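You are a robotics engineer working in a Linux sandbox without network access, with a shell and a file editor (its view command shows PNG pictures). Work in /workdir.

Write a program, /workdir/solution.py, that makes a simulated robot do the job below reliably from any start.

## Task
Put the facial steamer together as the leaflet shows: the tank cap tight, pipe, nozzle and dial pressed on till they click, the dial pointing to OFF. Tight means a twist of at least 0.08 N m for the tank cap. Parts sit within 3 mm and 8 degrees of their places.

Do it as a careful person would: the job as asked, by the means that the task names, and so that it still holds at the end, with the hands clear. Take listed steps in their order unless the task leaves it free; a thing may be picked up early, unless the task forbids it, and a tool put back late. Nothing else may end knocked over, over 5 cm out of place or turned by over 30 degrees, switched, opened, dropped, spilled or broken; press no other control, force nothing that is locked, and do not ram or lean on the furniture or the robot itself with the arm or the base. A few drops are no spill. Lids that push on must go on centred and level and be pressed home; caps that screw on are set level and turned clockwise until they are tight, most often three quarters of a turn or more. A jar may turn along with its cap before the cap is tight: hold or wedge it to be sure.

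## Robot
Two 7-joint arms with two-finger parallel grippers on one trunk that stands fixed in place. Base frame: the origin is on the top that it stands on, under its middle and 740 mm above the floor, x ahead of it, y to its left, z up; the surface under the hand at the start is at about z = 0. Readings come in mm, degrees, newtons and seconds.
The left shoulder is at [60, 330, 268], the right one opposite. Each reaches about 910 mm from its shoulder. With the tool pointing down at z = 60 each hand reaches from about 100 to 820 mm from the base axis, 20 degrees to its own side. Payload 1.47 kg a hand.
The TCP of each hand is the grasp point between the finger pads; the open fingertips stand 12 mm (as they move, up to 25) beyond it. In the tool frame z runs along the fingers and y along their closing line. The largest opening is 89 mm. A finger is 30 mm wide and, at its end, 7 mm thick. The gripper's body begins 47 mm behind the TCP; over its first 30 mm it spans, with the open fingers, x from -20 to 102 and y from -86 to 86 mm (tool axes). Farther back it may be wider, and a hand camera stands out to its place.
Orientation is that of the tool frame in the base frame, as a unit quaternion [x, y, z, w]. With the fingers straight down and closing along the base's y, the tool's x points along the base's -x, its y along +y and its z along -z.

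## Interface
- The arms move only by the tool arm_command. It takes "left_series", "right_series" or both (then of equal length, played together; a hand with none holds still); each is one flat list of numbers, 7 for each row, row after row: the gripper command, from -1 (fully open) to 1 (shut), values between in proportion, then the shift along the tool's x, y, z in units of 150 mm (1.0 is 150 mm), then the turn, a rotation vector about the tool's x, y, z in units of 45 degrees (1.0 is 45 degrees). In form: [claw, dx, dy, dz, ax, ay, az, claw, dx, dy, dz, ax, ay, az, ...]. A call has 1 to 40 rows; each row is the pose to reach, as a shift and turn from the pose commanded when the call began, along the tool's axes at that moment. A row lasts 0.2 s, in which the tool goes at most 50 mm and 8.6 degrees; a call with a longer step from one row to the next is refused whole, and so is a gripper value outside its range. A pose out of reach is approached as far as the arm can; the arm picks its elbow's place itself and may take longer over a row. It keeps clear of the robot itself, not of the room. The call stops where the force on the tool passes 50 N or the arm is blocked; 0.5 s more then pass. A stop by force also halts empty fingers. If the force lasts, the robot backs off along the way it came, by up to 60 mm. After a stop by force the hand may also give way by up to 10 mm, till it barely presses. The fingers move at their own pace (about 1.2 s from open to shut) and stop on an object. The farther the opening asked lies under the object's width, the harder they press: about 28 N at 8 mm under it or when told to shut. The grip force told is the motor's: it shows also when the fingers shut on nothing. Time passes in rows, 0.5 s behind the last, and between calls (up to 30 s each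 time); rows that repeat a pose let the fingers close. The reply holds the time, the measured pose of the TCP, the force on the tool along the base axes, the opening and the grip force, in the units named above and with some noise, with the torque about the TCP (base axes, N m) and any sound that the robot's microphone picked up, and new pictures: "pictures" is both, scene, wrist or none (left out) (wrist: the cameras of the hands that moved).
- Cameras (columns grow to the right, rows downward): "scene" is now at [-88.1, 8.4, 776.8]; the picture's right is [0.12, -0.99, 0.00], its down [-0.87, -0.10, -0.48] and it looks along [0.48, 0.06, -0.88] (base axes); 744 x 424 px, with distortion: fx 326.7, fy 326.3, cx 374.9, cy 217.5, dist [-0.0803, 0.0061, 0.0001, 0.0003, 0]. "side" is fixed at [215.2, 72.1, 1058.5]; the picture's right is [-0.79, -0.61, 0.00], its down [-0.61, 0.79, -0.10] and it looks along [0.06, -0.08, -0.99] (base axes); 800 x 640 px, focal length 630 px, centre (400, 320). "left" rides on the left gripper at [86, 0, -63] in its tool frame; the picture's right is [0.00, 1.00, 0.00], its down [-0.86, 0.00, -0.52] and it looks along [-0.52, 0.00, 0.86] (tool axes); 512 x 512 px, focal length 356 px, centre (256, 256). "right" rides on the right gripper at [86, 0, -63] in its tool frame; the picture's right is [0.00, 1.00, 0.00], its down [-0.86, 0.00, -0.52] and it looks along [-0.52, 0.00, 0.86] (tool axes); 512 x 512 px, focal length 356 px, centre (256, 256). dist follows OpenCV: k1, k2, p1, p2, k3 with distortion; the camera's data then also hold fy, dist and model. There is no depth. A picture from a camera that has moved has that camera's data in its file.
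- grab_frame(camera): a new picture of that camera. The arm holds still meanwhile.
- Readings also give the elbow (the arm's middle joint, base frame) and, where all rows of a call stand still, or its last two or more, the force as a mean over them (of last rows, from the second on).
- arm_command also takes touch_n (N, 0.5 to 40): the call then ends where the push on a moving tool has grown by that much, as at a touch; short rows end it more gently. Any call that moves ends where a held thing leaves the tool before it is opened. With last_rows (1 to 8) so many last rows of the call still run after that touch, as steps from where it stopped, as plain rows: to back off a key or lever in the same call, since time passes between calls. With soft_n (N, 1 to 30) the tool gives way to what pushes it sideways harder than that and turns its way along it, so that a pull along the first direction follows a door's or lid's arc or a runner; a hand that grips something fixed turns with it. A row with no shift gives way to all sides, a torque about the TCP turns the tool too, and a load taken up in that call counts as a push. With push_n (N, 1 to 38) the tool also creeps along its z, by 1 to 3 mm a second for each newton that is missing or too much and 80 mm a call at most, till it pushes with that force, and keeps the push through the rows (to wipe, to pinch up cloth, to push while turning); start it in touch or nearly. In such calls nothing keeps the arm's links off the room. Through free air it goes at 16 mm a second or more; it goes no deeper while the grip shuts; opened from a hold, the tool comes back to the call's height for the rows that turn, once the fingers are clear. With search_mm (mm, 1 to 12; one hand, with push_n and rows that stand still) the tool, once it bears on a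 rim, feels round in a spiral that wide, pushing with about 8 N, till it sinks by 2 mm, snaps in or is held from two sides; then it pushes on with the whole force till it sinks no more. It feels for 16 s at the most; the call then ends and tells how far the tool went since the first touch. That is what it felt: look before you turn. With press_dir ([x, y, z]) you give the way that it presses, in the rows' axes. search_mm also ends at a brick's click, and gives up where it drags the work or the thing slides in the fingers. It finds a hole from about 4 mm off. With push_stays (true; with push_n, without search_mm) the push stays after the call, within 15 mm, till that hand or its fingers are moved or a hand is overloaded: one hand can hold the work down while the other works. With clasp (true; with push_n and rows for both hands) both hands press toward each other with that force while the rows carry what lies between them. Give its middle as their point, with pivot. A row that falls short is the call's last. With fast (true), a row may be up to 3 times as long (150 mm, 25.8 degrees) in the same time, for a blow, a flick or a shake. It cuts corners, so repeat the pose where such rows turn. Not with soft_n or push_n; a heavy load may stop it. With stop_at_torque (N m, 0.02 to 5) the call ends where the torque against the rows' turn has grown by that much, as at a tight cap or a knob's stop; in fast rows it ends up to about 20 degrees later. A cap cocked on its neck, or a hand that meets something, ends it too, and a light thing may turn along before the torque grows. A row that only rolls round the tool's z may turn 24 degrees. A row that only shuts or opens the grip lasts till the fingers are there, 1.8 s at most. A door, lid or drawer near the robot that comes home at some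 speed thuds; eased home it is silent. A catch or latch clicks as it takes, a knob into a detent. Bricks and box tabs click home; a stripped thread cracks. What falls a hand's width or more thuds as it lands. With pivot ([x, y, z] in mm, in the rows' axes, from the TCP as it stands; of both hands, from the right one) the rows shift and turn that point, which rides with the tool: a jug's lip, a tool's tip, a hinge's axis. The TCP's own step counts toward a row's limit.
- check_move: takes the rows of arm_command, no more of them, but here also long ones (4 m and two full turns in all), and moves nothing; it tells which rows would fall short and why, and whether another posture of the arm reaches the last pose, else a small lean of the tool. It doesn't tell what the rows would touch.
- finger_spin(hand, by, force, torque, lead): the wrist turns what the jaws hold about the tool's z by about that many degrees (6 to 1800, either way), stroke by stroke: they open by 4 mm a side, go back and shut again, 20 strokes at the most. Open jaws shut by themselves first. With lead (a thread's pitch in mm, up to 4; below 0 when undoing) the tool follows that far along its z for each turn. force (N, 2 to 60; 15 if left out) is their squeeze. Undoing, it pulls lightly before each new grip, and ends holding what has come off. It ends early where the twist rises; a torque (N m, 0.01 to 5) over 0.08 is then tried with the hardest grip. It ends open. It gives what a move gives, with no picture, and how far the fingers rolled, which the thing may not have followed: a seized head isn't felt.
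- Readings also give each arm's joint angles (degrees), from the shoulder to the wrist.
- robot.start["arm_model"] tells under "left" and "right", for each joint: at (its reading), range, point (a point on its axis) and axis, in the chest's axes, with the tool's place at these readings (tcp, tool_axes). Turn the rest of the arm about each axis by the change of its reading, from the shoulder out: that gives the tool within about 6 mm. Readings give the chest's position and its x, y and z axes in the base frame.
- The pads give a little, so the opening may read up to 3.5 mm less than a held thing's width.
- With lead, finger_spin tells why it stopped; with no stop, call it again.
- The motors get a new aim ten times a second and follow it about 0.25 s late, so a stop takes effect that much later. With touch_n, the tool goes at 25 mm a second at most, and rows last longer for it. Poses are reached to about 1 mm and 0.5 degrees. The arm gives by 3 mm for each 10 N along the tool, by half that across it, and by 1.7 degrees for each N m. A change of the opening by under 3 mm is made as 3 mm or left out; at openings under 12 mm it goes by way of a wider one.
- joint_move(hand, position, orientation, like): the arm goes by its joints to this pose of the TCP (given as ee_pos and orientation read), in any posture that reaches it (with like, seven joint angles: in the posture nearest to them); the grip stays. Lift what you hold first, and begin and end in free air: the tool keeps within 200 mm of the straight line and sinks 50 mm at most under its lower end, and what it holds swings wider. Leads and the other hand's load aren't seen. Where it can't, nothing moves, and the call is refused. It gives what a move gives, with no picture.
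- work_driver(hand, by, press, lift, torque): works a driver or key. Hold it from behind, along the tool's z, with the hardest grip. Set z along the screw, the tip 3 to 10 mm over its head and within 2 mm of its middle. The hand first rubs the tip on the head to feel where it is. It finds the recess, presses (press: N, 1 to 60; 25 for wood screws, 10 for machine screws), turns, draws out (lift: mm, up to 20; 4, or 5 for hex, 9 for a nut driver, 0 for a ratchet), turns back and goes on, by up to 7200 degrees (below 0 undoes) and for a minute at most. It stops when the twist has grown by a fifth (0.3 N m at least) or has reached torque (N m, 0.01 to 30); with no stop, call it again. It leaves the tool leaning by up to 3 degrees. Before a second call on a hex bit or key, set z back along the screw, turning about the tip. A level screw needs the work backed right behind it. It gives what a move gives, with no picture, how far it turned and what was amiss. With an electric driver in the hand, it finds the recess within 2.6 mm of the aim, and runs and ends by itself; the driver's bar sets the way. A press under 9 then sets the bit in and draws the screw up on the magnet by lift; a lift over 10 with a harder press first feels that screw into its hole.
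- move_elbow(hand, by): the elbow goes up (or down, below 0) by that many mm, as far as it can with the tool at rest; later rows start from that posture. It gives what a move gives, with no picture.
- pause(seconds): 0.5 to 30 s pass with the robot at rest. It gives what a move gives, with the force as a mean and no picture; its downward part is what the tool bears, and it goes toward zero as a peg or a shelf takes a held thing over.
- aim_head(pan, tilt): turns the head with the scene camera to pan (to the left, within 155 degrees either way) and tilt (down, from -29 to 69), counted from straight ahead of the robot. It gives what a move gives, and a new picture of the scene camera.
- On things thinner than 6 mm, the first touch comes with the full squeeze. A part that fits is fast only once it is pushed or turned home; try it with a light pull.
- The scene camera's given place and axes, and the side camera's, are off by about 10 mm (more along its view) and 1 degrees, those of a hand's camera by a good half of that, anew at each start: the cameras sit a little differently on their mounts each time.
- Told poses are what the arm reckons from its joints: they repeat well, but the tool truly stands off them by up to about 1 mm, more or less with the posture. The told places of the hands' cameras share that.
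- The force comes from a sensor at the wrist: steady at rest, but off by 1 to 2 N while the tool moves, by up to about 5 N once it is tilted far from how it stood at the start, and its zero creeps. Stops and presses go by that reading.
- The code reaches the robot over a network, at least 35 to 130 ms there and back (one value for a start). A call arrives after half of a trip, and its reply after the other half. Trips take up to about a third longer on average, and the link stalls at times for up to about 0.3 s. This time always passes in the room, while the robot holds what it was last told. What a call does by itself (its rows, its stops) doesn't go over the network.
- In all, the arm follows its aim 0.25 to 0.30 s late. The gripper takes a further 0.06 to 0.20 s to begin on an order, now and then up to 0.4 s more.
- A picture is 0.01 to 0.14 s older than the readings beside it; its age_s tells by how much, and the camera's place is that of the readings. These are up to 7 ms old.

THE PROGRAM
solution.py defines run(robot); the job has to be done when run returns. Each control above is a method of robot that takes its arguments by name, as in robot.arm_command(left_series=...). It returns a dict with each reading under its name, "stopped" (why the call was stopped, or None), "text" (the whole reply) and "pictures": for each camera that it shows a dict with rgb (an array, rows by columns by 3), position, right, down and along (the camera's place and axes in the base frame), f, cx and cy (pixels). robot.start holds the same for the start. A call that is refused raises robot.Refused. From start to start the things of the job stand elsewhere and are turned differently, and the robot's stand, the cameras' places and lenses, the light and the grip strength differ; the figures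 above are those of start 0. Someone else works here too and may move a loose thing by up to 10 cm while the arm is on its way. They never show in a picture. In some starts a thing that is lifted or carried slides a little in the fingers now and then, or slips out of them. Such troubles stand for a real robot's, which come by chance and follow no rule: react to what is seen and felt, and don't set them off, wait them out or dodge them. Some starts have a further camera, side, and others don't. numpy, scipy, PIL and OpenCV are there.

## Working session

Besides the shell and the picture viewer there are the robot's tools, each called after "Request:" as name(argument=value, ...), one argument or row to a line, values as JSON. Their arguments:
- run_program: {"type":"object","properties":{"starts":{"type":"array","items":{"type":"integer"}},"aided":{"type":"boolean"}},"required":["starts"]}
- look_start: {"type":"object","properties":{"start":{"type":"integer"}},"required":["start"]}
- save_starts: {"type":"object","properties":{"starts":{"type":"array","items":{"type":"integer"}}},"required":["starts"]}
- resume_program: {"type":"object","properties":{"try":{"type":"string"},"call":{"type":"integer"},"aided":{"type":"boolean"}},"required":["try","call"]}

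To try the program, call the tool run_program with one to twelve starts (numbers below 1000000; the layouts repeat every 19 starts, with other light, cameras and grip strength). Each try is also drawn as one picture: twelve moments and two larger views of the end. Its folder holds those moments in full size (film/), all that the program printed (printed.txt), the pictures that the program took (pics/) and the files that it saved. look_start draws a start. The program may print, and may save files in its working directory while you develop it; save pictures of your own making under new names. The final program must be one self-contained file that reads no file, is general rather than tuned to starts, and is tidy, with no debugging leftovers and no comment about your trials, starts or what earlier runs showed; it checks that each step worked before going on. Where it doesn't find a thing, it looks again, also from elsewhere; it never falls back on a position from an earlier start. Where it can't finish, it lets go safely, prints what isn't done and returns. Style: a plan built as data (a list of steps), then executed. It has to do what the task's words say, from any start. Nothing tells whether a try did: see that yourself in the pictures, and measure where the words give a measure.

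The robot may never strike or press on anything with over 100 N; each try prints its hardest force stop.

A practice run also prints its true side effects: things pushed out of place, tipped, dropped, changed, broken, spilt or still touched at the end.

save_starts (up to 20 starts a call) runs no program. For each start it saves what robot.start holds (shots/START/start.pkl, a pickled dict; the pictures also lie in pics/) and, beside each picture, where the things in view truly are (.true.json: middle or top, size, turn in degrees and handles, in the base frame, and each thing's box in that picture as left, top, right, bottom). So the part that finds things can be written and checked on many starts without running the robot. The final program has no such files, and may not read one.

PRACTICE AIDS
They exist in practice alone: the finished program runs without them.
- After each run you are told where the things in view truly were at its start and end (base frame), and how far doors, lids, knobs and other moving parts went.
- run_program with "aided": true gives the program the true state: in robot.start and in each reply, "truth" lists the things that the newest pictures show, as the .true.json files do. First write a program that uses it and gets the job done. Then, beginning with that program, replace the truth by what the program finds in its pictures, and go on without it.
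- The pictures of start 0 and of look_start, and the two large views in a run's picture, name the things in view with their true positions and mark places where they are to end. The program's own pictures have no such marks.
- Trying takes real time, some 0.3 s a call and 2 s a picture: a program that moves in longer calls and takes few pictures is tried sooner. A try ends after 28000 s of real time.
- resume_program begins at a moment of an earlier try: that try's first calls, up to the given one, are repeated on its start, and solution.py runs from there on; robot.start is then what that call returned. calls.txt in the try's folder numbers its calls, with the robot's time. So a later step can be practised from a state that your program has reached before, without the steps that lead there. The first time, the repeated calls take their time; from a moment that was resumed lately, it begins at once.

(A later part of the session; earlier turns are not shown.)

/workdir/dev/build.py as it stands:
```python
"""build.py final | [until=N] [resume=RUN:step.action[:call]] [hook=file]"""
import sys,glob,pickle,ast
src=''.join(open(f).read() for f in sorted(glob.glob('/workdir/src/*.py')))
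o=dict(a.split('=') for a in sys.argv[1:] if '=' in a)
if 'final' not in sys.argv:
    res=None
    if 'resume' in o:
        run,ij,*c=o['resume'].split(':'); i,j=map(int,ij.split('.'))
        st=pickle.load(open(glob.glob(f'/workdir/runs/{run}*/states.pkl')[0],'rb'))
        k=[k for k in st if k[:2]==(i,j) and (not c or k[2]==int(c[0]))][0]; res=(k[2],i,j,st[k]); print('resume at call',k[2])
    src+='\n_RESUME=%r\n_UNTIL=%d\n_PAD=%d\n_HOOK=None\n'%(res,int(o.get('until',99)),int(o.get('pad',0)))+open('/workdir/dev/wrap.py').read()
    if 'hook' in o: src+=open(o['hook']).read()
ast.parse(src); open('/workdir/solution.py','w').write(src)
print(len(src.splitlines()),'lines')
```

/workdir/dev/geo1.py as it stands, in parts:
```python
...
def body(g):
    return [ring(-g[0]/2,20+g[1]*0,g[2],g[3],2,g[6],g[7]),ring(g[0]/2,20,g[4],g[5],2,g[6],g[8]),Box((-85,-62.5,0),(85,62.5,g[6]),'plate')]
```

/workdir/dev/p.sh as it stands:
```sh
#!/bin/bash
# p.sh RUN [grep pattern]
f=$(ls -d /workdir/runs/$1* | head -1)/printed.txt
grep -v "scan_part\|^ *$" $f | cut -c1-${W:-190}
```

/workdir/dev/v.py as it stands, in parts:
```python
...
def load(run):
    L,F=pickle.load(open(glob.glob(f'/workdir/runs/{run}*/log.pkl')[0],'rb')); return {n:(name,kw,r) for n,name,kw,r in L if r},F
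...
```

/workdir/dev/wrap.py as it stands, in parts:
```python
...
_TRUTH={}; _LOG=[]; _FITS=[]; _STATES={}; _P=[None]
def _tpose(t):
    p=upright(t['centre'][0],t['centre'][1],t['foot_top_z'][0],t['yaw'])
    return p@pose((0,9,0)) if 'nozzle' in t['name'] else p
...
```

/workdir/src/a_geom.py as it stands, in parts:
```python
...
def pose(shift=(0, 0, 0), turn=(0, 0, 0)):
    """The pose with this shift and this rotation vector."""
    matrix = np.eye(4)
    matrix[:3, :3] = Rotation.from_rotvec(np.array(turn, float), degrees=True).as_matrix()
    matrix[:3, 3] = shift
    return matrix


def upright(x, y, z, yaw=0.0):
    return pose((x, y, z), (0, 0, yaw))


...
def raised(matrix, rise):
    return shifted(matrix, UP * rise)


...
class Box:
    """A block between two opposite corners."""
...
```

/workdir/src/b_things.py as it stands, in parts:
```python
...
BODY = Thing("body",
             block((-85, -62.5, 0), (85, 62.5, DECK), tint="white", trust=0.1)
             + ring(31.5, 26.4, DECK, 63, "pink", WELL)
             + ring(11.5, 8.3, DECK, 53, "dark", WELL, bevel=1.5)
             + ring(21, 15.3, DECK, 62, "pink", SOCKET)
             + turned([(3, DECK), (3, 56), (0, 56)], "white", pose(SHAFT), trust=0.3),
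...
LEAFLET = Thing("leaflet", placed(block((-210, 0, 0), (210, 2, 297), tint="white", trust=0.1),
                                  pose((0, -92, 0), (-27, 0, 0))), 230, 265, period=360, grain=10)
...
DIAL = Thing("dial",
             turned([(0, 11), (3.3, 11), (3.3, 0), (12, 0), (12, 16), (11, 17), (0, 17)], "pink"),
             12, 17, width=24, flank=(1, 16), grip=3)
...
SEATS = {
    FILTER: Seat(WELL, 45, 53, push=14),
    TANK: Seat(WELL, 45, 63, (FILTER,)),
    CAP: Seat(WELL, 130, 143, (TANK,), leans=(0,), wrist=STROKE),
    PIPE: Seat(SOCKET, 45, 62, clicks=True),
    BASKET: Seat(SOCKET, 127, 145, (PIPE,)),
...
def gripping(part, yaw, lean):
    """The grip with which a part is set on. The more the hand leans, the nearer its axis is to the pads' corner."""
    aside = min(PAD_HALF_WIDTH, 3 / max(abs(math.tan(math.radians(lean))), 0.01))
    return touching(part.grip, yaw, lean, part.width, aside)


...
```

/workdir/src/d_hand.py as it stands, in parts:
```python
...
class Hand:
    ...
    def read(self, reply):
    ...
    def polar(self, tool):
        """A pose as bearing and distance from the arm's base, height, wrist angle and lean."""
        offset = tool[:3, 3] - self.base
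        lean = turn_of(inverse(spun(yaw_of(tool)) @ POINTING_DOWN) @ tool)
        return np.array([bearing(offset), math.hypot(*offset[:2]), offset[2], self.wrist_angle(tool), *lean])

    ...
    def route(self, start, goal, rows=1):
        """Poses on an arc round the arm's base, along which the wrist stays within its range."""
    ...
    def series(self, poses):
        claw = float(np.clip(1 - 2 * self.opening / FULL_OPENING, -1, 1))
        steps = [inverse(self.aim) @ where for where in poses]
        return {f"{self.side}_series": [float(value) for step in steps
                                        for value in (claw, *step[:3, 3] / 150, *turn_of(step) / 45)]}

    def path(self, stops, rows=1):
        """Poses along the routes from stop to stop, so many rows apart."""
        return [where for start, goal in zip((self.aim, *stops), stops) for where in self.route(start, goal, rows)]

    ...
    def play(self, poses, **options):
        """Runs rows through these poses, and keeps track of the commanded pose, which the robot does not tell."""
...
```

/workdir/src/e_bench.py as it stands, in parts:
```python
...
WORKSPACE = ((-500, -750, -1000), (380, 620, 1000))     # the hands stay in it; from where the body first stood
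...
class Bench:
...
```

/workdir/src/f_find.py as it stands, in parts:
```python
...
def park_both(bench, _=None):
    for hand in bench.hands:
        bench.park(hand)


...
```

View /workdir/runs/025_start14/film.png

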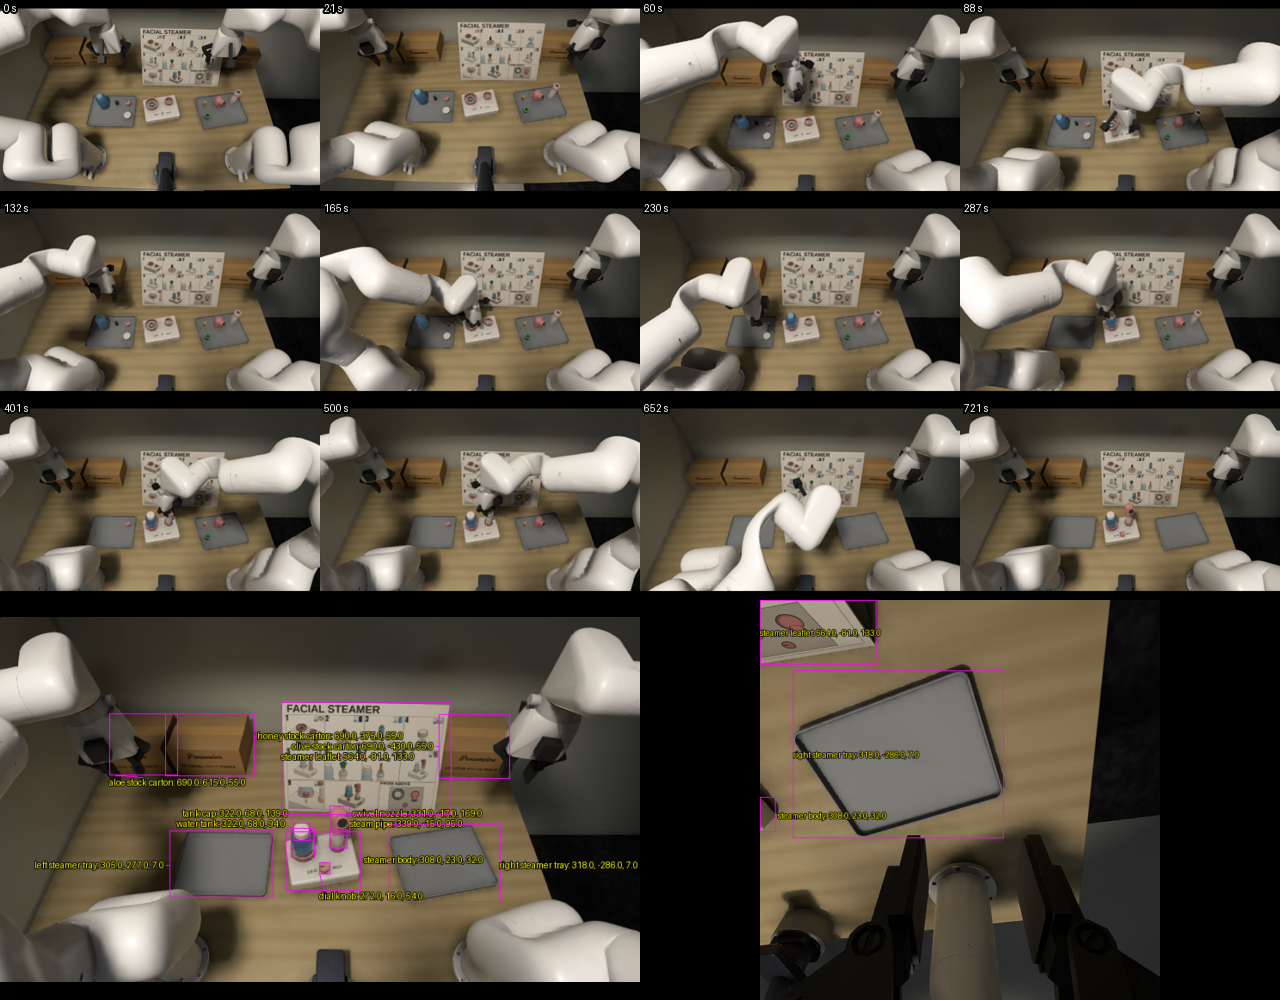

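```bash
cd /workdir && for s in 0 5 16; do W=200 dev/p.sh 021_start$s | grep -i -A14 "PICK dial" | grep -v "fit " | head -16; done; python - <<'E'
import pickle
s=pickle.load(open('/workdir/shots/0/start.pkl','rb'))
import json
print(json.dumps(s['arm_model']['left'],default=lambda x:x.tolist())[:1500])
E
```

```text
{"at": [39.98, -12.13, -13.32, 119.67, -2.9, 72.18, -152.19], "range": [[-175.0, 175.0], [-116.0, 118.0], [-175.0, 175.0], [-3.0, 181.0], [-175.0, 175.0], [-95.0, 178.0], [-175.0, 175.0]], "point": [[60.0, 330.0, 0.0], [60.0, 330.0, 0.0], [12.8, 369.6, 286.5], [58.9, 346.7, 297.2], [370.0, 186.9, 266.0], [370.0, 186.9, 266.0], [437.1, 151.4, 169.0]], "axis": [[0.0, 0.0, -1.0], [0.6425, 0.7663, 0.0], [0.1611, -0.135, -0.9777], [0.4526, 0.8904, -0.0484], [-0.8418, 0.4446, 0.3062], [0.4669, 0.8843, -0.0002], [0.0003, 0.0001, 1.0]], "slides": [false, false, false, false, false, false, false], "tcp": [437.1, 151.4, 19.2], "tool_axes": [[-1.0, 0.0005, 0.0003], [0.0005, 1.0, -0.0001], [-0.0003, -0.0001, -1.0]]}
```

```bash
cd /workdir && for s in 0 5 16; do grep -v "fit \|^ *$" runs/021_start$s/printed.txt | cut -c1-200 | sed -n '/== step.*dial/,$p' | head -24; echo; done; grep -n "HAND_BODY\|def fingers" -A8 src_v1/b_things.py | head -60
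```

```text
== step 10.0 take dial (call 350, cpu 67)
      truth [345.0, 197.0, 13.0] -150.0 0 [4.0, 21.0]
351 t534 r take>come_over>choose_grip>use>park>rise>move [340.9 -24.  330.1] yaw-168 j7 35 F[-0.1 -0.1 -0.3] T[0.03, -0.03, 0.02] w0.0  
352 t538 r take>come_over>choose_grip>use>park>move [ 296.1 -425.8  329.6] yaw-202 j7 17 F[0.5 0.1 0. ] T[0.0, 0.06, 0.02] w0.0  
   check take>come_over>choose_grip>cheapest>in_reach>reaches left hand would fall short: row 5, 6, 7 (row 5: the arm would meet the robot's body; short by 11.0 mm and 27.0
357 t542 l take>come_over>fly>move [338.9 204.6 256.1] yaw-234 j7 -38 F[-0.4  0.3  0.2] T[-0.02, -0.04, 0.02] w36.8  
358 LOOK l take>come_over>look [338.8 204.7 256. ]
      mark dial yaw -151.0 true -150.0
359 t545 l take>come_over>move [339.1 202.6  68.6] yaw-226 j7 -44 F[-0.3 -0.2  0.6] T[0.06, -0.02, 0.02] w36.8  
360 LOOK l take>come_over>look [339.1 202.6  68.6]
      mark dial yaw -147.3 true -150.0
361 t547 l take>settle>move [338.8 203.   55.6] yaw-222 j7 -42 F[-0.4  0.   0.5] T[0.03, -0.03, 0.02] w36.8  
362 t548 l take>feel [338.7 203.1  36.4] yaw-222 j7 -40 F[-0.2  0.3  0.6] T[-0.02, 0.01, 0.01] w36.8  
363 t550 l take>set_opening [338.6 203.1  36.4] yaw-222 j7 -40 F[-0.2  0.3  0.7] T[0.0, -0.01, 0.02] w24.0  
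364 t551 l take>feel [338.4 203.2  51.6] yaw-222 j7 -43 F[-0.2  0.2  0.5] T[0.01, -0.01, 0.01] w24.0  
== step 10.1 bring dial (call 364, cpu 67)
      truth [345.0, 197.0, 28.0] -150.0 0 [19.0, 36.0]
366 t554 l bring>fly>rise>move [337.5 203.6 264.4] yaw-222 j7 -28 F[0.  0.  0.4] T[0.04, 0.02, 0.01] w24.0  
367 t556 l bring>fly>move [253.8   0.8 263.7] yaw-153 j7 69 F[-0.3  0.2  0.3] T[-0.01, -0.01, -0.01] w24.0  
368 LOOK l bring>look [253.9   0.9 263.6]
369 t559 l bring>move [254.2   1.2 101.4] yaw-153 j7 73 F[-0.3  0.4  0.3] T[-0.04, -0.02, -0.02] w24.0  
370 LOOK l bring>look [254.8   1.2 101.7]
      mark dial yaw -78.2 true -81.0
371 t561 l bring>settle>move [254.6   0.9  90.6] yaw-153 j7 73 F[-0.4  0.4  0.4] T[-0.04, -0.02, -0.01] w24.0  

== step 10.0 take dial (call 344, cpu 67)
      truth [295.0, 247.0, 13.0] -150.0 0 [4.0, 21.0]
345 t527 r take>come_over>choose_grip>use>park>rise>move [280.8  28.4 330.7] yaw-179 j7 54 F[0.1 0.  0.1] T[-0.01, 0.01, 0.01] w0.0  
346 t531 r take>come_over>choose_grip>use>park>move [ 294.9 -426.1  329.9] yaw-202 j7 13 F[0.5 0.  0.3] T[0.01, 0.09, 0.01] w0.0  
   check take>come_over>choose_grip>cheapest>in_reach>reaches left hand would fall short: row 5, 6, 7 (row 5: the arm would meet the robot's body; short by 1.0 mm and 5.0 d
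   check take>come_over>choose_grip>cheapest>in_reach>reaches left hand would fall short: row 6, 7 (row 6: joint 2, 7 at its end (1 is at the shoulder); short by 39.0 mm an
   check take>come_over>choose_grip>cheapest>in_reach>reaches left hand would fall short: row 5, 6, 7 (row 5: joint 2, 7 at its end (1 is at the shoulder); short by 3.0 mm 
   check take>come_over>choose_grip>in_reach>reaches left hand would fall short: row 5 (row 5: joint 2, 4 at its end (1 is at the shoulder); short by 72.0 mm and 0
   check take>come_over>choose_grip>cheapest>in_reach>reaches left hand would fall short: row 5, 6, 7, 8 (row 5: the arm would meet the robot's body; short by 3.0 mm and 12
   check take>come_over>choose_grip>cheapest>in_reach>reaches left hand would fall short: row 7 (row 7: joint 2, 7 at its end (1 is at the shoulder); short by 66.0 mm and 0
   check take>come_over>choose_grip>cheapest>in_reach>reaches left hand would fall short: row 5, 6, 8 (row 5: the arm would meet the robot's body; short by 3.0 mm and 13.0 
   check take>come_over>choose_grip>in_reach>reaches left hand would fall short: row 5, 6 (row 5: the arm would meet the robot's body; short by 8.0 mm and 0.0 degr
   check take>come_over>choose_grip>cheapest>in_reach>reaches right hand would fall short: row 6, 7, 8 (row 6: the arm would meet the robot's body; short by 12.0 mm and 28.
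   check take>come_over>choose_grip>in_reach>reaches right hand would fall short: row 9, 10 (row 9: the arm is stretched; short by 72.0 mm and 9.0 degrees; another
   check take>come_over>choose_grip>in_reach>reaches right hand would fall short: row 9, 10, 11 (row 9: the arm is stretched; short by 103.0 mm and 12.0 degrees; a
   check take>come_over>choose_grip>in_reach>reaches right hand would fall short: row 9 (row 9: the arm is stretched; short by 21.0 mm and 3.0 degrees; another pos
   check take>come_over>choose_grip>in_reach>reaches right hand would fall short: row 9 (row 9: the arm is stretched; short by 22.0 mm and 2.0 degrees; another pos
   check take>come_over>choose_grip>cheapest>in_reach>reaches right hand would fall short: row 6, 7, 8 (row 6: the arm would meet the robot's body; short by 19.0 mm and 44.
371 t538 r take>come_over>fly>move [436.2  44.7 273.7] yaw-218 j7 99 F[ 0.4 -0.4  0.5] T[0.06, 0.08, 0.02] w36.7  
372 t540 r take>come_over>fly>move [287.4 253.8 254.3] yaw-223 j7 125 F[ 0.   0.  -0.1] T[0.0, 0.0, 0.02] w36.7  
373 LOOK r take>come_over>look [287.8 253.5 254.4]
      mark dial yaw -150.0 true -150.0
374 t543 r take>come_over>move [289.1 252.8  66.6] yaw-225 j7 138 F[ 0.4  0.3 -0.2] T[-0.05, 0.05, -0.01] w36.7  
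375 LOOK r take>come_over>look [288.7 252.6  67.2]

== step 10.0 take dial (call 358, cpu 71)
      truth [295.0, 247.0, 13.0] -150.0 0 [4.0, 21.0]
359 t538 r take>come_over>choose_grip>use>park>rise>move [296.3  35.2 330.3] yaw-182 j7 56 F[ 0.6  0.  -0.2] T[0.01, 0.08, -0.01] w0.0  
360 t542 r take>come_over>choose_grip>use>park>move [ 296.8 -426.   329.1] yaw-202 j7 10 F[0.6 0.  0. ] T[0.01, 0.08, -0.01] w0.0  
   check take>come_over>choose_grip>cheapest>in_reach>reaches left hand would fall short: row 6, 7 (row 6: joint 2, 7 at its end (1 is at the shoulder); short by 42.0 mm an
   check take>come_over>choose_grip>in_reach>reaches left hand would fall short: row 5 (row 5: joint 2, 4 at its end (1 is at the shoulder); short by 73.0 mm and 0
   check take>come_over>choose_grip>cheapest>in_reach>reaches left hand would fall short: row 8 (row 8: the arm would meet the robot's body; short by 86.0 mm and 0.0 degree
   check take>come_over>choose_grip>cheapest>in_reach>reaches left hand would fall short: row 6, 7 (row 6: joint 2, 7 at its end (1 is at the shoulder); short by 89.0 mm an
   check take>come_over>choose_grip>cheapest>in_reach>reaches left hand would fall short: row 5, 6, 7, 8 (row 5: the arm would meet the robot's body; short by 2.0 mm and 8.
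   check take>come_over>choose_grip>cheapest>in_reach>reaches left hand would fall short: row 7 (row 7: the arm would meet the robot's body; short by 56.0 mm and 0.0 degree
   check take>come_over>choose_grip>cheapest>in_reach>reaches left hand would fall short: row 5, 6, 8 (row 5: the arm would meet the robot's body; short by 2.0 mm and 9.0 d
   check take>come_over>choose_grip>in_reach>reaches left hand would fall short: row 5, 6 (row 5: the arm would meet the robot's body; short by 9.0 mm and 0.0 degr
   check take>come_over>choose_grip>cheapest>in_reach>reaches right hand would fall short: row 6, 7, 8 (row 6: the arm would meet the robot's body; short by 14.0 mm and 33.
   check take>come_over>choose_grip>in_reach>reaches right hand would fall short: row 9, 10 (row 9: the arm is stretched; short by 59.0 mm and 8.0 degrees; another
   check take>come_over>choose_grip>in_reach>reaches right hand would fall short: row 9, 10, 11 (row 9: the arm is stretched; short by 93.0 mm and 11.0 degrees; an
   check take>come_over>choose_grip>in_reach>reaches right hand would fall short: row 9 (row 9: the arm is stretched; short by 9.0 mm and 1.0 degrees; another post
   check take>come_over>choose_grip>in_reach>reaches right hand would fall short: row 9 (row 9: the arm is stretched; short by 19.0 mm and 2.0 degrees; another pos
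   check take>come_over>choose_grip>cheapest>in_reach>reaches right hand would fall short: row 6, 7, 8 (row 6: the arm would meet the robot's body; short by 21.0 mm and 49.
385 t549 r take>come_over>fly>move [432.8  45.5 275.5] yaw-216 j7 98 F[0.5 0.1 0. ] T[0.0, 0.07, -0.01] w36.9  
386 t551 r take>come_over>fly>move [286.1 251.2 255.6] yaw-221 j7 125 F[ 0.5  0.2 -0.2] T[-0.04, 0.07, -0.01] w36.9  
387 LOOK r take>come_over>look [286.2 251.  255.6]
      mark dial yaw -150.9 true -150.0
388 t554 r take>come_over>move [289.6 254.7  68.7] yaw-226 j7 139 F[0.6 0.2 0.3] T[-0.03, 0.1, -0.03] w36.9  
389 LOOK r take>come_over>look [289.4 254.5  68.7]

97:HAND_BODY = [
98-    Box((-27, -52, -44), (27, 52, -80)),
99-    Box((-38, -52, -80), (38, 52, -150)),
100-    Box((-56, -18, -82), (-38, 18, -118)),
101-    Box((-38, -54, -150), (38, 54, -200)),
102-    Box((70, -24, -56), (108, 24, -100)),
103-    Box((38, -15, -95), (100, 15, -130)),
104-]
105-
--
123:    return np.vstack([box.skin(4.0) for box in HAND_BODY + finger_solids(opening)])
124-
125-
126-def gripping(part, yaw, lean):
127-    """The tool's pose on a part that it holds, in the part's frame."""
128-    height = part.grip + FINGER_HALF_WIDTH * abs(math.sin(math.radians(lean)))
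129-    return upright(0, 0, height, yaw) @ pose(turn=(0, 180 + lean, 0)) @ pose((0, 0, -fingertip(part.width)))
130-
131-
```

```bash
cd /workdir && cat > dev/h_reach.py <<'E'

def _quick(p):
    b=Bench(p); b.body=_tpose(_TRUTH[BODY]); b.workspace=Box(*b.body[:3,3]+WORKSPACE)
    t=_TRUTH[LEAFLET]; b.leaflet=upright(*t['centre'][:2],0,t['yaw']); park_both(b)
    return b
def _HOOK(p):
    b=_quick(p); h=b.hand=b.hands[0]
    home=b.body@SEATS[DIAL].pose()
    goal=home@gripping(DIAL,90,-15); top=raised(goal,260-goal[2,3])
    for w in h.route(h.aim,top,3):
        txt=p.check_move(**h.series([w]))['text']
        rep=h.play([w] if False else h.route(h.aim,w))
        print('POL',h.polar(w),'got',h.polar(h.tool),'J',rep['left_joint angles'],'elbow',h.elbow,txt[:150])
    p.grab_frame(camera='scene'); p.grab_frame(camera='side')
    for by in (60,-60,-60,-60):
        try: rep=p.move_elbow(hand='left',by=by); h.read(rep); h.aim=h.tool
        except p.Refused as e: continue
        print('ELB',by,rep['left_joint angles'],h.elbow,p.check_move(**h.series(h.path([top,goal],4)))['text'][:200])
E
python dev/build.py hook=dev/h_reach.py
```

```text
2087 lines
```

Request:
run_program(
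  starts=[0],
  aided=true,
)

```text
start 0: the program ran to its end; ended at 31 s after 34 calls; force stops 0; side effects: none; picture: runs/026_start0/film.png
truly, at the start (base frame, mm): steamer body middle [299.0, 13.0, 32.0], turned -78.0 degrees; charcoal filter middle [345.0, 257.0, 19.0], turned -90.0 degrees; water tank middle [335.0, 322.0, 53.0], turned -90.0 degrees; aroma basket middle [271.0, -175.0, 18.0], turned -95.0 degrees; aroma wick middle [340.0, -186.0, 23.0], turned -95.0 degrees; tank cap middle [275.0, 192.0, 13.0], turned -90.0 degrees; steam pipe middle [321.0, -340.0, 54.0], turned -95.0 degrees; swivel nozzle middle [320.0, -257.0, 41.0], turned -75.0 degrees; dial knob middle [345.0, 197.0, 13.0], turned -150.0 degrees; steamer leaflet middle [590.0, -49.0, 133.0], turned -77.0 degrees; right steamer tray middle [293.0, -262.0, 7.0], turned -95.0 degrees; left steamer tray middle [305.0, 277.0, 7.0], turned -90.0 degrees; honey stock carton middle [690.0, 375.0, 55.0], turned -91.0 degrees; olive stock carton middle [690.0, -430.0, 55.0], turned -92.0 degrees
truly, at the end (base frame, mm): steamer body middle [299.0, 13.0, 32.0], turned -78.0 degrees; charcoal filter middle [345.0, 257.0, 19.0], turned -90.0 degrees; water tank middle [335.0, 322.0, 53.0], turned -90.0 degrees; aroma basket middle [271.0, -175.0, 18.0], turned -95.0 degrees; aroma wick middle [340.0, -186.0, 23.0], turned -95.0 degrees; tank cap middle [275.0, 192.0, 13.0], turned -90.0 degrees; steam pipe middle [321.0, -340.0, 54.0], turned -95.0 degrees; swivel nozzle middle [320.0, -257.0, 41.0], turned -75.0 degrees; dial knob middle [345.0, 197.0, 13.0], turned -150.0 degrees; right steamer tray middle [293.0, -262.0, 7.0], turned -95.0 degrees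; steamer leaflet middle [590.0, -49.0, 133.0], turned -77.0 degrees; left steamer tray middle [305.0, 277.0, 7.0], turned -90.0 degrees; olive stock carton middle [690.0, -430.0, 55.0], turned -92.0 degrees
F[0.3 0.1 0.1] T[-0.01, 0.04, 0.0] w39.7  
POL [-17.6 347.3 279.4 -48.7   0.   -6.7  -0. ] got [-17.7 347.  279.5 -48.7   0.   -6.9  -0. ] J [18.6, -21.6, 2.0, 129.0, -4.3, 77.3, -44.9] elbow [  4.  347.1 560.3] every row is in reach
16 t21 l  [378.5 176.4 275.8] yaw-267 j7 -56 F[ 0.1 -0.2  0.3] T[0.03, 0.03, 0.01] w39.7  
POL [-25.8 354.2 275.5 -60.9   0.   -8.3   0. ] got [-25.7 353.6 275.8 -60.9   0.2  -8.4  -0. ] J [24.3, -20.6, 5.3, 128.9, -5.5, 76.0, -56.0] elbow [  9.1 348.  560.9] every row is in reach
18 t22 l  [359.7 128.7 271.2] yaw73 j7 -67 F[ 0.   0.2 -0.1] T[-0.02, 0.01, 0.02] w39.7  
POL [-34.  361.1 271.6 -73.    0.  -10.   -0. ] got [-33.9 361.  271.2 -73.2  -0.   -9.8   0. ] J [29.9, -19.9, 8.5, 129.3, -6.6, 74.1, -67.3] elbow [ 12.  349.  560.9] every row is in reach
20 t24 l  [333.1  83.1 268.2] yaw53 j7 -78 F[ 0.   0.  -0.4] T[0.01, -0.03, 0.0] w39.7  
POL [-42.1 368.  267.7 -85.2   0.  -11.7   0. ] got [-42.1 368.2 268.2 -85.2  -0.2 -11.8   0. ] J [35.5, -19.8, 11.8, 130.0, -7.9, 71.6, -78.1] elbow [ 12.  351.1 561.1] every row is in reach
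22 t25 l  [299.2  41.2 263.9] yaw32 j7 -89 F[0.2 0.4 0.2] T[-0.05, 0.04, 0.0] w39.7  
POL [-50.3 374.8 263.9 -97.4   0.  -13.3   0. ] got [-50.4 375.  263.9 -97.3  -0.1 -13.6   0. ] J [41.3, -20.7, 14.9, 131.9, -9.0, 67.8, -89.1] elbow [  8.8 357.  560. ] every row is in reach
24 t26 l  [260.    5.1 260.1] yaw12 j7 -101 F[-0.2  0.7  0. ] T[-0.06, -0.02, -0.02] w39.7  
POL [ -58.5  381.7  260.  -109.5    0.   -15.     0. ] got [ -58.4  381.5  260.1 -109.6   -0.1  -15.     0. ] J [47.2, -21.9, 17.0, 134.3, -9.3, 63.4, -100.8] elbow [  5.9 366.  558.9] every row is in reach
25 grab_frame {'camera': 'scene'}
26 grab_frame {'camera': 'side'}
27 t27 l  [260.    5.1 260.2] yaw12 j7 -101 F[ 0.1  0.1 -0.1] T[0.0, 0.0, 0.0] w39.7  
ELB 60 [47.2, -22.0, 17.0, 134.3, -9.2, 63.4, -100.8] [  5.9 366.  558.9] every row is in reach
29 t29 l  [259.9   4.6 260.2] yaw12 j7 -128 F[-0.1 -0.1  0.2] T[0.03, -0.02, 0.01] w39.7  
ELB -60 [-2.2, -42.5, 55.9, 133.4, 23.0, 67.2, -128.2] [-114.9  280.   503.9] every row is in reach
31 t30 l  [260.1   4.7 260.4] yaw12 j7 -141 F[-0.1 -0.1 -0.2] T[0.03, -0.03, 0.01] w39.7  
ELB -60 [-15.1, -58.0, 60.4, 131.7, 38.1, 75.9, -141.2] [-155.1  224.9  444.9] every row is in reach
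33 t31 l  [260.    4.6 260.5] yaw12 j7 -149 F[-0.2  0.   0.3] T[0.01, -0.02, 0.01] w39.7  
ELB -60 [-23.2, -70.1, 60.3, 130.3, 47.8, 85.0, -149.3] [-167.1  183.1  391.9] every row is in reach
END calls 34 cpu 1
```

```bash
cd /workdir && cat > dev/h_reach.py <<'E'

def _quick(p):
    b=Bench(p); b.body=_tpose(_TRUTH[BODY]); b.workspace=Box(*b.body[:3,3]+WORKSPACE)
    t=_TRUTH[LEAFLET]; b.leaflet=upright(*t['centre'][:2],0,t['yaw']); park_both(b)
    return b
def _ser(h,poses,unwrap):
    s=np.array(h.series(poses)[h.side+'_series']).reshape(-1,7); last=np.zeros(3)
    for r in s:
        v=r[4:]; n=np.linalg.norm(v)
        if unwrap and n>0:
            w=v-8*v/n
            if np.linalg.norm(w-last)<np.linalg.norm(v-last): r[4:]=w
        last=r[4:].copy()
    return {h.side+'_series':s.ravel().tolist()}, (np.linalg.norm(s[:,4:],axis=1)*45).round().tolist()
def _HOOK(p):
    b=_quick(p); h=b.hand=b.hands[0]
    home=b.body@SEATS[DIAL].pose()
    out=[]
    for yaw,lean in ((90,-15),(75,-15),(90,0),(60,0),(120,0)):
        goal=home@gripping(DIAL,yaw,lean); top=raised(goal,260-goal[2,3])
        for rows in (4,1):
            for u in (0,1):
                s,a=_ser(h,h.path([top,goal],rows),u)
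                try: txt=p.r.check_move(**s)['text']
                except p.Refused as e: txt=str(e)
                out.append((yaw,lean,rows,u,a[-3:],txt[10:150]))
    for o in out: print(o)
E
python dev/build.py hook=dev/h_reach.py
```

```text
2096 lines
```

Request:
run_program(
  starts=[0],
  aided=true,
)

```text
start 0: the program ran to its end; ended at 17 s after 26 calls; force stops 0; side effects: none; picture: runs/027_start0/film.png
truly, at the start (base frame, mm): steamer body middle [299.0, 13.0, 32.0], turned -78.0 degrees; charcoal filter middle [345.0, 257.0, 19.0], turned -90.0 degrees; water tank middle [335.0, 322.0, 53.0], turned -90.0 degrees; aroma basket middle [271.0, -175.0, 18.0], turned -95.0 degrees; aroma wick middle [340.0, -186.0, 23.0], turned -95.0 degrees; tank cap middle [275.0, 192.0, 13.0], turned -90.0 degrees; steam pipe middle [321.0, -340.0, 54.0], turned -95.0 degrees; swivel nozzle middle [320.0, -257.0, 41.0], turned -75.0 degrees; dial knob middle [345.0, 197.0, 13.0], turned -150.0 degrees; steamer leaflet middle [590.0, -49.0, 133.0], turned -77.0 degrees; right steamer tray middle [293.0, -262.0, 7.0], turned -95.0 degrees; left steamer tray middle [305.0, 277.0, 7.0], turned -90.0 degrees; honey stock carton middle [690.0, 375.0, 55.0], turned -91.0 degrees; olive stock carton middle [690.0, -430.0, 55.0], turned -92.0 degrees
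truly, at the end (base frame, mm): steamer body middle [299.0, 13.0, 32.0], turned -78.0 degrees; charcoal filter middle [345.0, 257.0, 19.0], turned -90.0 degrees; water tank middle [335.0, 322.0, 53.0], turned -90.0 degrees; aroma basket middle [271.0, -175.0, 18.0], turned -95.0 degrees; aroma wick middle [340.0, -186.0, 23.0], turned -95.0 degrees; tank cap middle [275.0, 192.0, 13.0], turned -90.0 degrees; steam pipe middle [321.0, -340.0, 54.0], turned -95.0 degrees; swivel nozzle middle [320.0, -257.0, 41.0], turned -75.0 degrees; dial knob middle [345.0, 197.0, 13.0], turned -150.0 degrees; right steamer tray middle [293.0, -262.0, 7.0], turned -95.0 degrees; left steamer tray middle [305.0, 277.0, 7.0], turned -90.0 degrees; olive stock carton middle [690.0, -430.0, 55.0], turned -92.0 degrees; honey stock carton middle [690.0, 375.0, 55.0], turned -91.0 degrees; steamer leaflet middle [590.0, -49.0, 133.0], turned -77.0 degrees; aloe stock carton middle [690.0, 615.0, 55.0], turned -88.0 degrees
-165 j7 4 F[ 0.2 -0.2 -0.1] T[0.04, 0.03, 0.01] w39.7  
4 t9 r park_both>park>move [ 411.1 -212.7  295.5] yaw-0 j7 -138 F[-0.3  0.2 -0.2] T[-0.03, -0.05, 0.0] w88.8  
5 t13 r park_both>park>move [ 386.3 -360.8  294.7] yaw-159 j7 -11 F[ 0.  -0.1  0.2] T[0.01, 0.0, 0.01] w39.7  
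6 t15 r park_both>park>move [ 375.  -386.6  294.6] yaw-190 j7 14 F[-0.1  0.2  0.3] T[-0.03, -0.02, 0.0] w39.7  
(90, -15, 4, 0, [177.0, 177.0, 177.0], "would fall short: row 7, 8, 9 (row 7: the arm would meet the robot's body; short by 6.0 mm and 28.0 degrees; another posture of the arm reac")
(90, -15, 4, 1, [183.0, 183.0, 183.0], 'is in reach')
(90, -15, 1, 0, [177.0, 177.0, 177.0], "would fall short: row 25, 26, 27, 28, 29, 30 (row 25: the arm would meet the robot's body; short by 2.0 mm and 28.0 degrees; another posture")
(90, -15, 1, 1, [183.0, 183.0, 183.0], 'is in reach')
(75, -15, 4, 0, [162.0, 162.0, 162.0], "would fall short: row 7, 8, 9 (row 7: the arm would meet the robot's body; short by 3.0 mm and 13.0 degrees; another posture of the arm reac")
(75, -15, 4, 1, [198.0, 198.0, 198.0], 'is in reach')
(75, -15, 1, 0, [162.0, 162.0, 162.0], "would fall short: row 25, 26, 27, 28, 29, 30, 31, 32 (row 25: the arm would meet the robot's body; short by 1.0 mm and 25.0 degrees; another")
(75, -15, 1, 1, [198.0, 198.0, 198.0], 'is in reach')
(90, 0, 4, 0, [177.0, 177.0, 177.0], "would fall short: row 6, 7, 8 (row 6: the arm would meet the robot's body; short by 7.0 mm and 28.0 degrees; another posture of the arm reac")
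(90, 0, 4, 1, [183.0, 183.0, 183.0], 'is in reach')
(90, 0, 1, 0, [177.0, 177.0, 177.0], "would fall short: row 23, 24, 25, 26, 27, 28 (row 23: the arm would meet the robot's body; short by 2.0 mm and 28.0 degrees; another posture")
(90, 0, 1, 1, [183.0, 183.0, 183.0], 'is in reach')
(60, 0, 4, 0, [147.0, 147.0, 147.0], "would fall short: row 6, 7, 8, 9 (row 6: the arm would meet the robot's body; short by 3.0 mm and 13.0 degrees; another posture of the arm r")
(60, 0, 4, 1, [213.0, 213.0, 213.0], 'is in reach')
(60, 0, 1, 0, [147.0, 147.0, 147.0], "would fall short: row 23, 24, 25, 26, 27, 28, 29, 30, 31, 32 (row 23: the arm would meet the robot's body; short by 1.0 mm and 14.0 degrees;")
(60, 0, 1, 1, [213.0, 213.0, 213.0], 'is in reach')
(120, 0, 4, 0, [153.0, 153.0, 153.0], 'is in reach')
(120, 0, 4, 1, [153.0, 153.0, 153.0], 'is in reach')
(120, 0, 1, 0, [153.0, 153.0, 153.0], 'is in reach')
(120, 0, 1, 1, [153.0, 153.0, 153.0], 'is in reach')
END calls 6 cpu 1
```

```bash
cd /workdir && cat runs/027*/printed.txt | cut -c1-220
```

```text
1 t1 l park_both>park>move [436.9 151.5 294.6] yaw-0 j7 -152 F[ 0.2  0.1 -0.2] T[0.0, 0.04, 0.0] w88.8  
2 t6 l park_both>park>move [396.7 370.9 295. ] yaw-204 j7 -26 F[0.2 0.1 0. ] T[-0.01, 0.03, 0.01] w39.7  
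3 t8 l park_both>park>move [368.3 412.9 295.3] yaw-165 j7 4 F[ 0.2 -0.2 -0.1] T[0.04, 0.03, 0.01] w39.7  
4 t9 r park_both>park>move [ 411.1 -212.7  295.5] yaw-0 j7 -138 F[-0.3  0.2 -0.2] T[-0.03, -0.05, 0.0] w88.8  
5 t13 r park_both>park>move [ 386.3 -360.8  294.7] yaw-159 j7 -11 F[ 0.  -0.1  0.2] T[0.01, 0.0, 0.01] w39.7  
6 t15 r park_both>park>move [ 375.  -386.6  294.6] yaw-190 j7 14 F[-0.1  0.2  0.3] T[-0.03, -0.02, 0.0] w39.7  
(90, -15, 4, 0, [177.0, 177.0, 177.0], "would fall short: row 7, 8, 9 (row 7: the arm would meet the robot's body; short by 6.0 mm and 28.0 degrees; another posture of the arm reac")
(90, -15, 4, 1, [183.0, 183.0, 183.0], 'is in reach')
(90, -15, 1, 0, [177.0, 177.0, 177.0], "would fall short: row 25, 26, 27, 28, 29, 30 (row 25: the arm would meet the robot's body; short by 2.0 mm and 28.0 degrees; another posture")
(90, -15, 1, 1, [183.0, 183.0, 183.0], 'is in reach')
(75, -15, 4, 0, [162.0, 162.0, 162.0], "would fall short: row 7, 8, 9 (row 7: the arm would meet the robot's body; short by 3.0 mm and 13.0 degrees; another posture of the arm reac")
(75, -15, 4, 1, [198.0, 198.0, 198.0], 'is in reach')
(75, -15, 1, 0, [162.0, 162.0, 162.0], "would fall short: row 25, 26, 27, 28, 29, 30, 31, 32 (row 25: the arm would meet the robot's body; short by 1.0 mm and 25.0 degrees; another")
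(75, -15, 1, 1, [198.0, 198.0, 198.0], 'is in reach')
(90, 0, 4, 0, [177.0, 177.0, 177.0], "would fall short: row 6, 7, 8 (row 6: the arm would meet the robot's body; short by 7.0 mm and 28.0 degrees; another posture of the arm reac")
(90, 0, 4, 1, [183.0, 183.0, 183.0], 'is in reach')
(90, 0, 1, 0, [177.0, 177.0, 177.0], "would fall short: row 23, 24, 25, 26, 27, 28 (row 23: the arm would meet the robot's body; short by 2.0 mm and 28.0 degrees; another posture")
(90, 0, 1, 1, [183.0, 183.0, 183.0], 'is in reach')
(60, 0, 4, 0, [147.0, 147.0, 147.0], "would fall short: row 6, 7, 8, 9 (row 6: the arm would meet the robot's body; short by 3.0 mm and 13.0 degrees; another posture of the arm r")
(60, 0, 4, 1, [213.0, 213.0, 213.0], 'is in reach')
(60, 0, 1, 0, [147.0, 147.0, 147.0], "would fall short: row 23, 24, 25, 26, 27, 28, 29, 30, 31, 32 (row 23: the arm would meet the robot's body; short by 1.0 mm and 14.0 degrees;")
(60, 0, 1, 1, [213.0, 213.0, 213.0], 'is in reach')
(120, 0, 4, 0, [153.0, 153.0, 153.0], 'is in reach')
(120, 0, 4, 1, [153.0, 153.0, 153.0], 'is in reach')
(120, 0, 1, 0, [153.0, 153.0, 153.0], 'is in reach')
(120, 0, 1, 1, [153.0, 153.0, 153.0], 'is in reach')
END calls 6 cpu 1
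```

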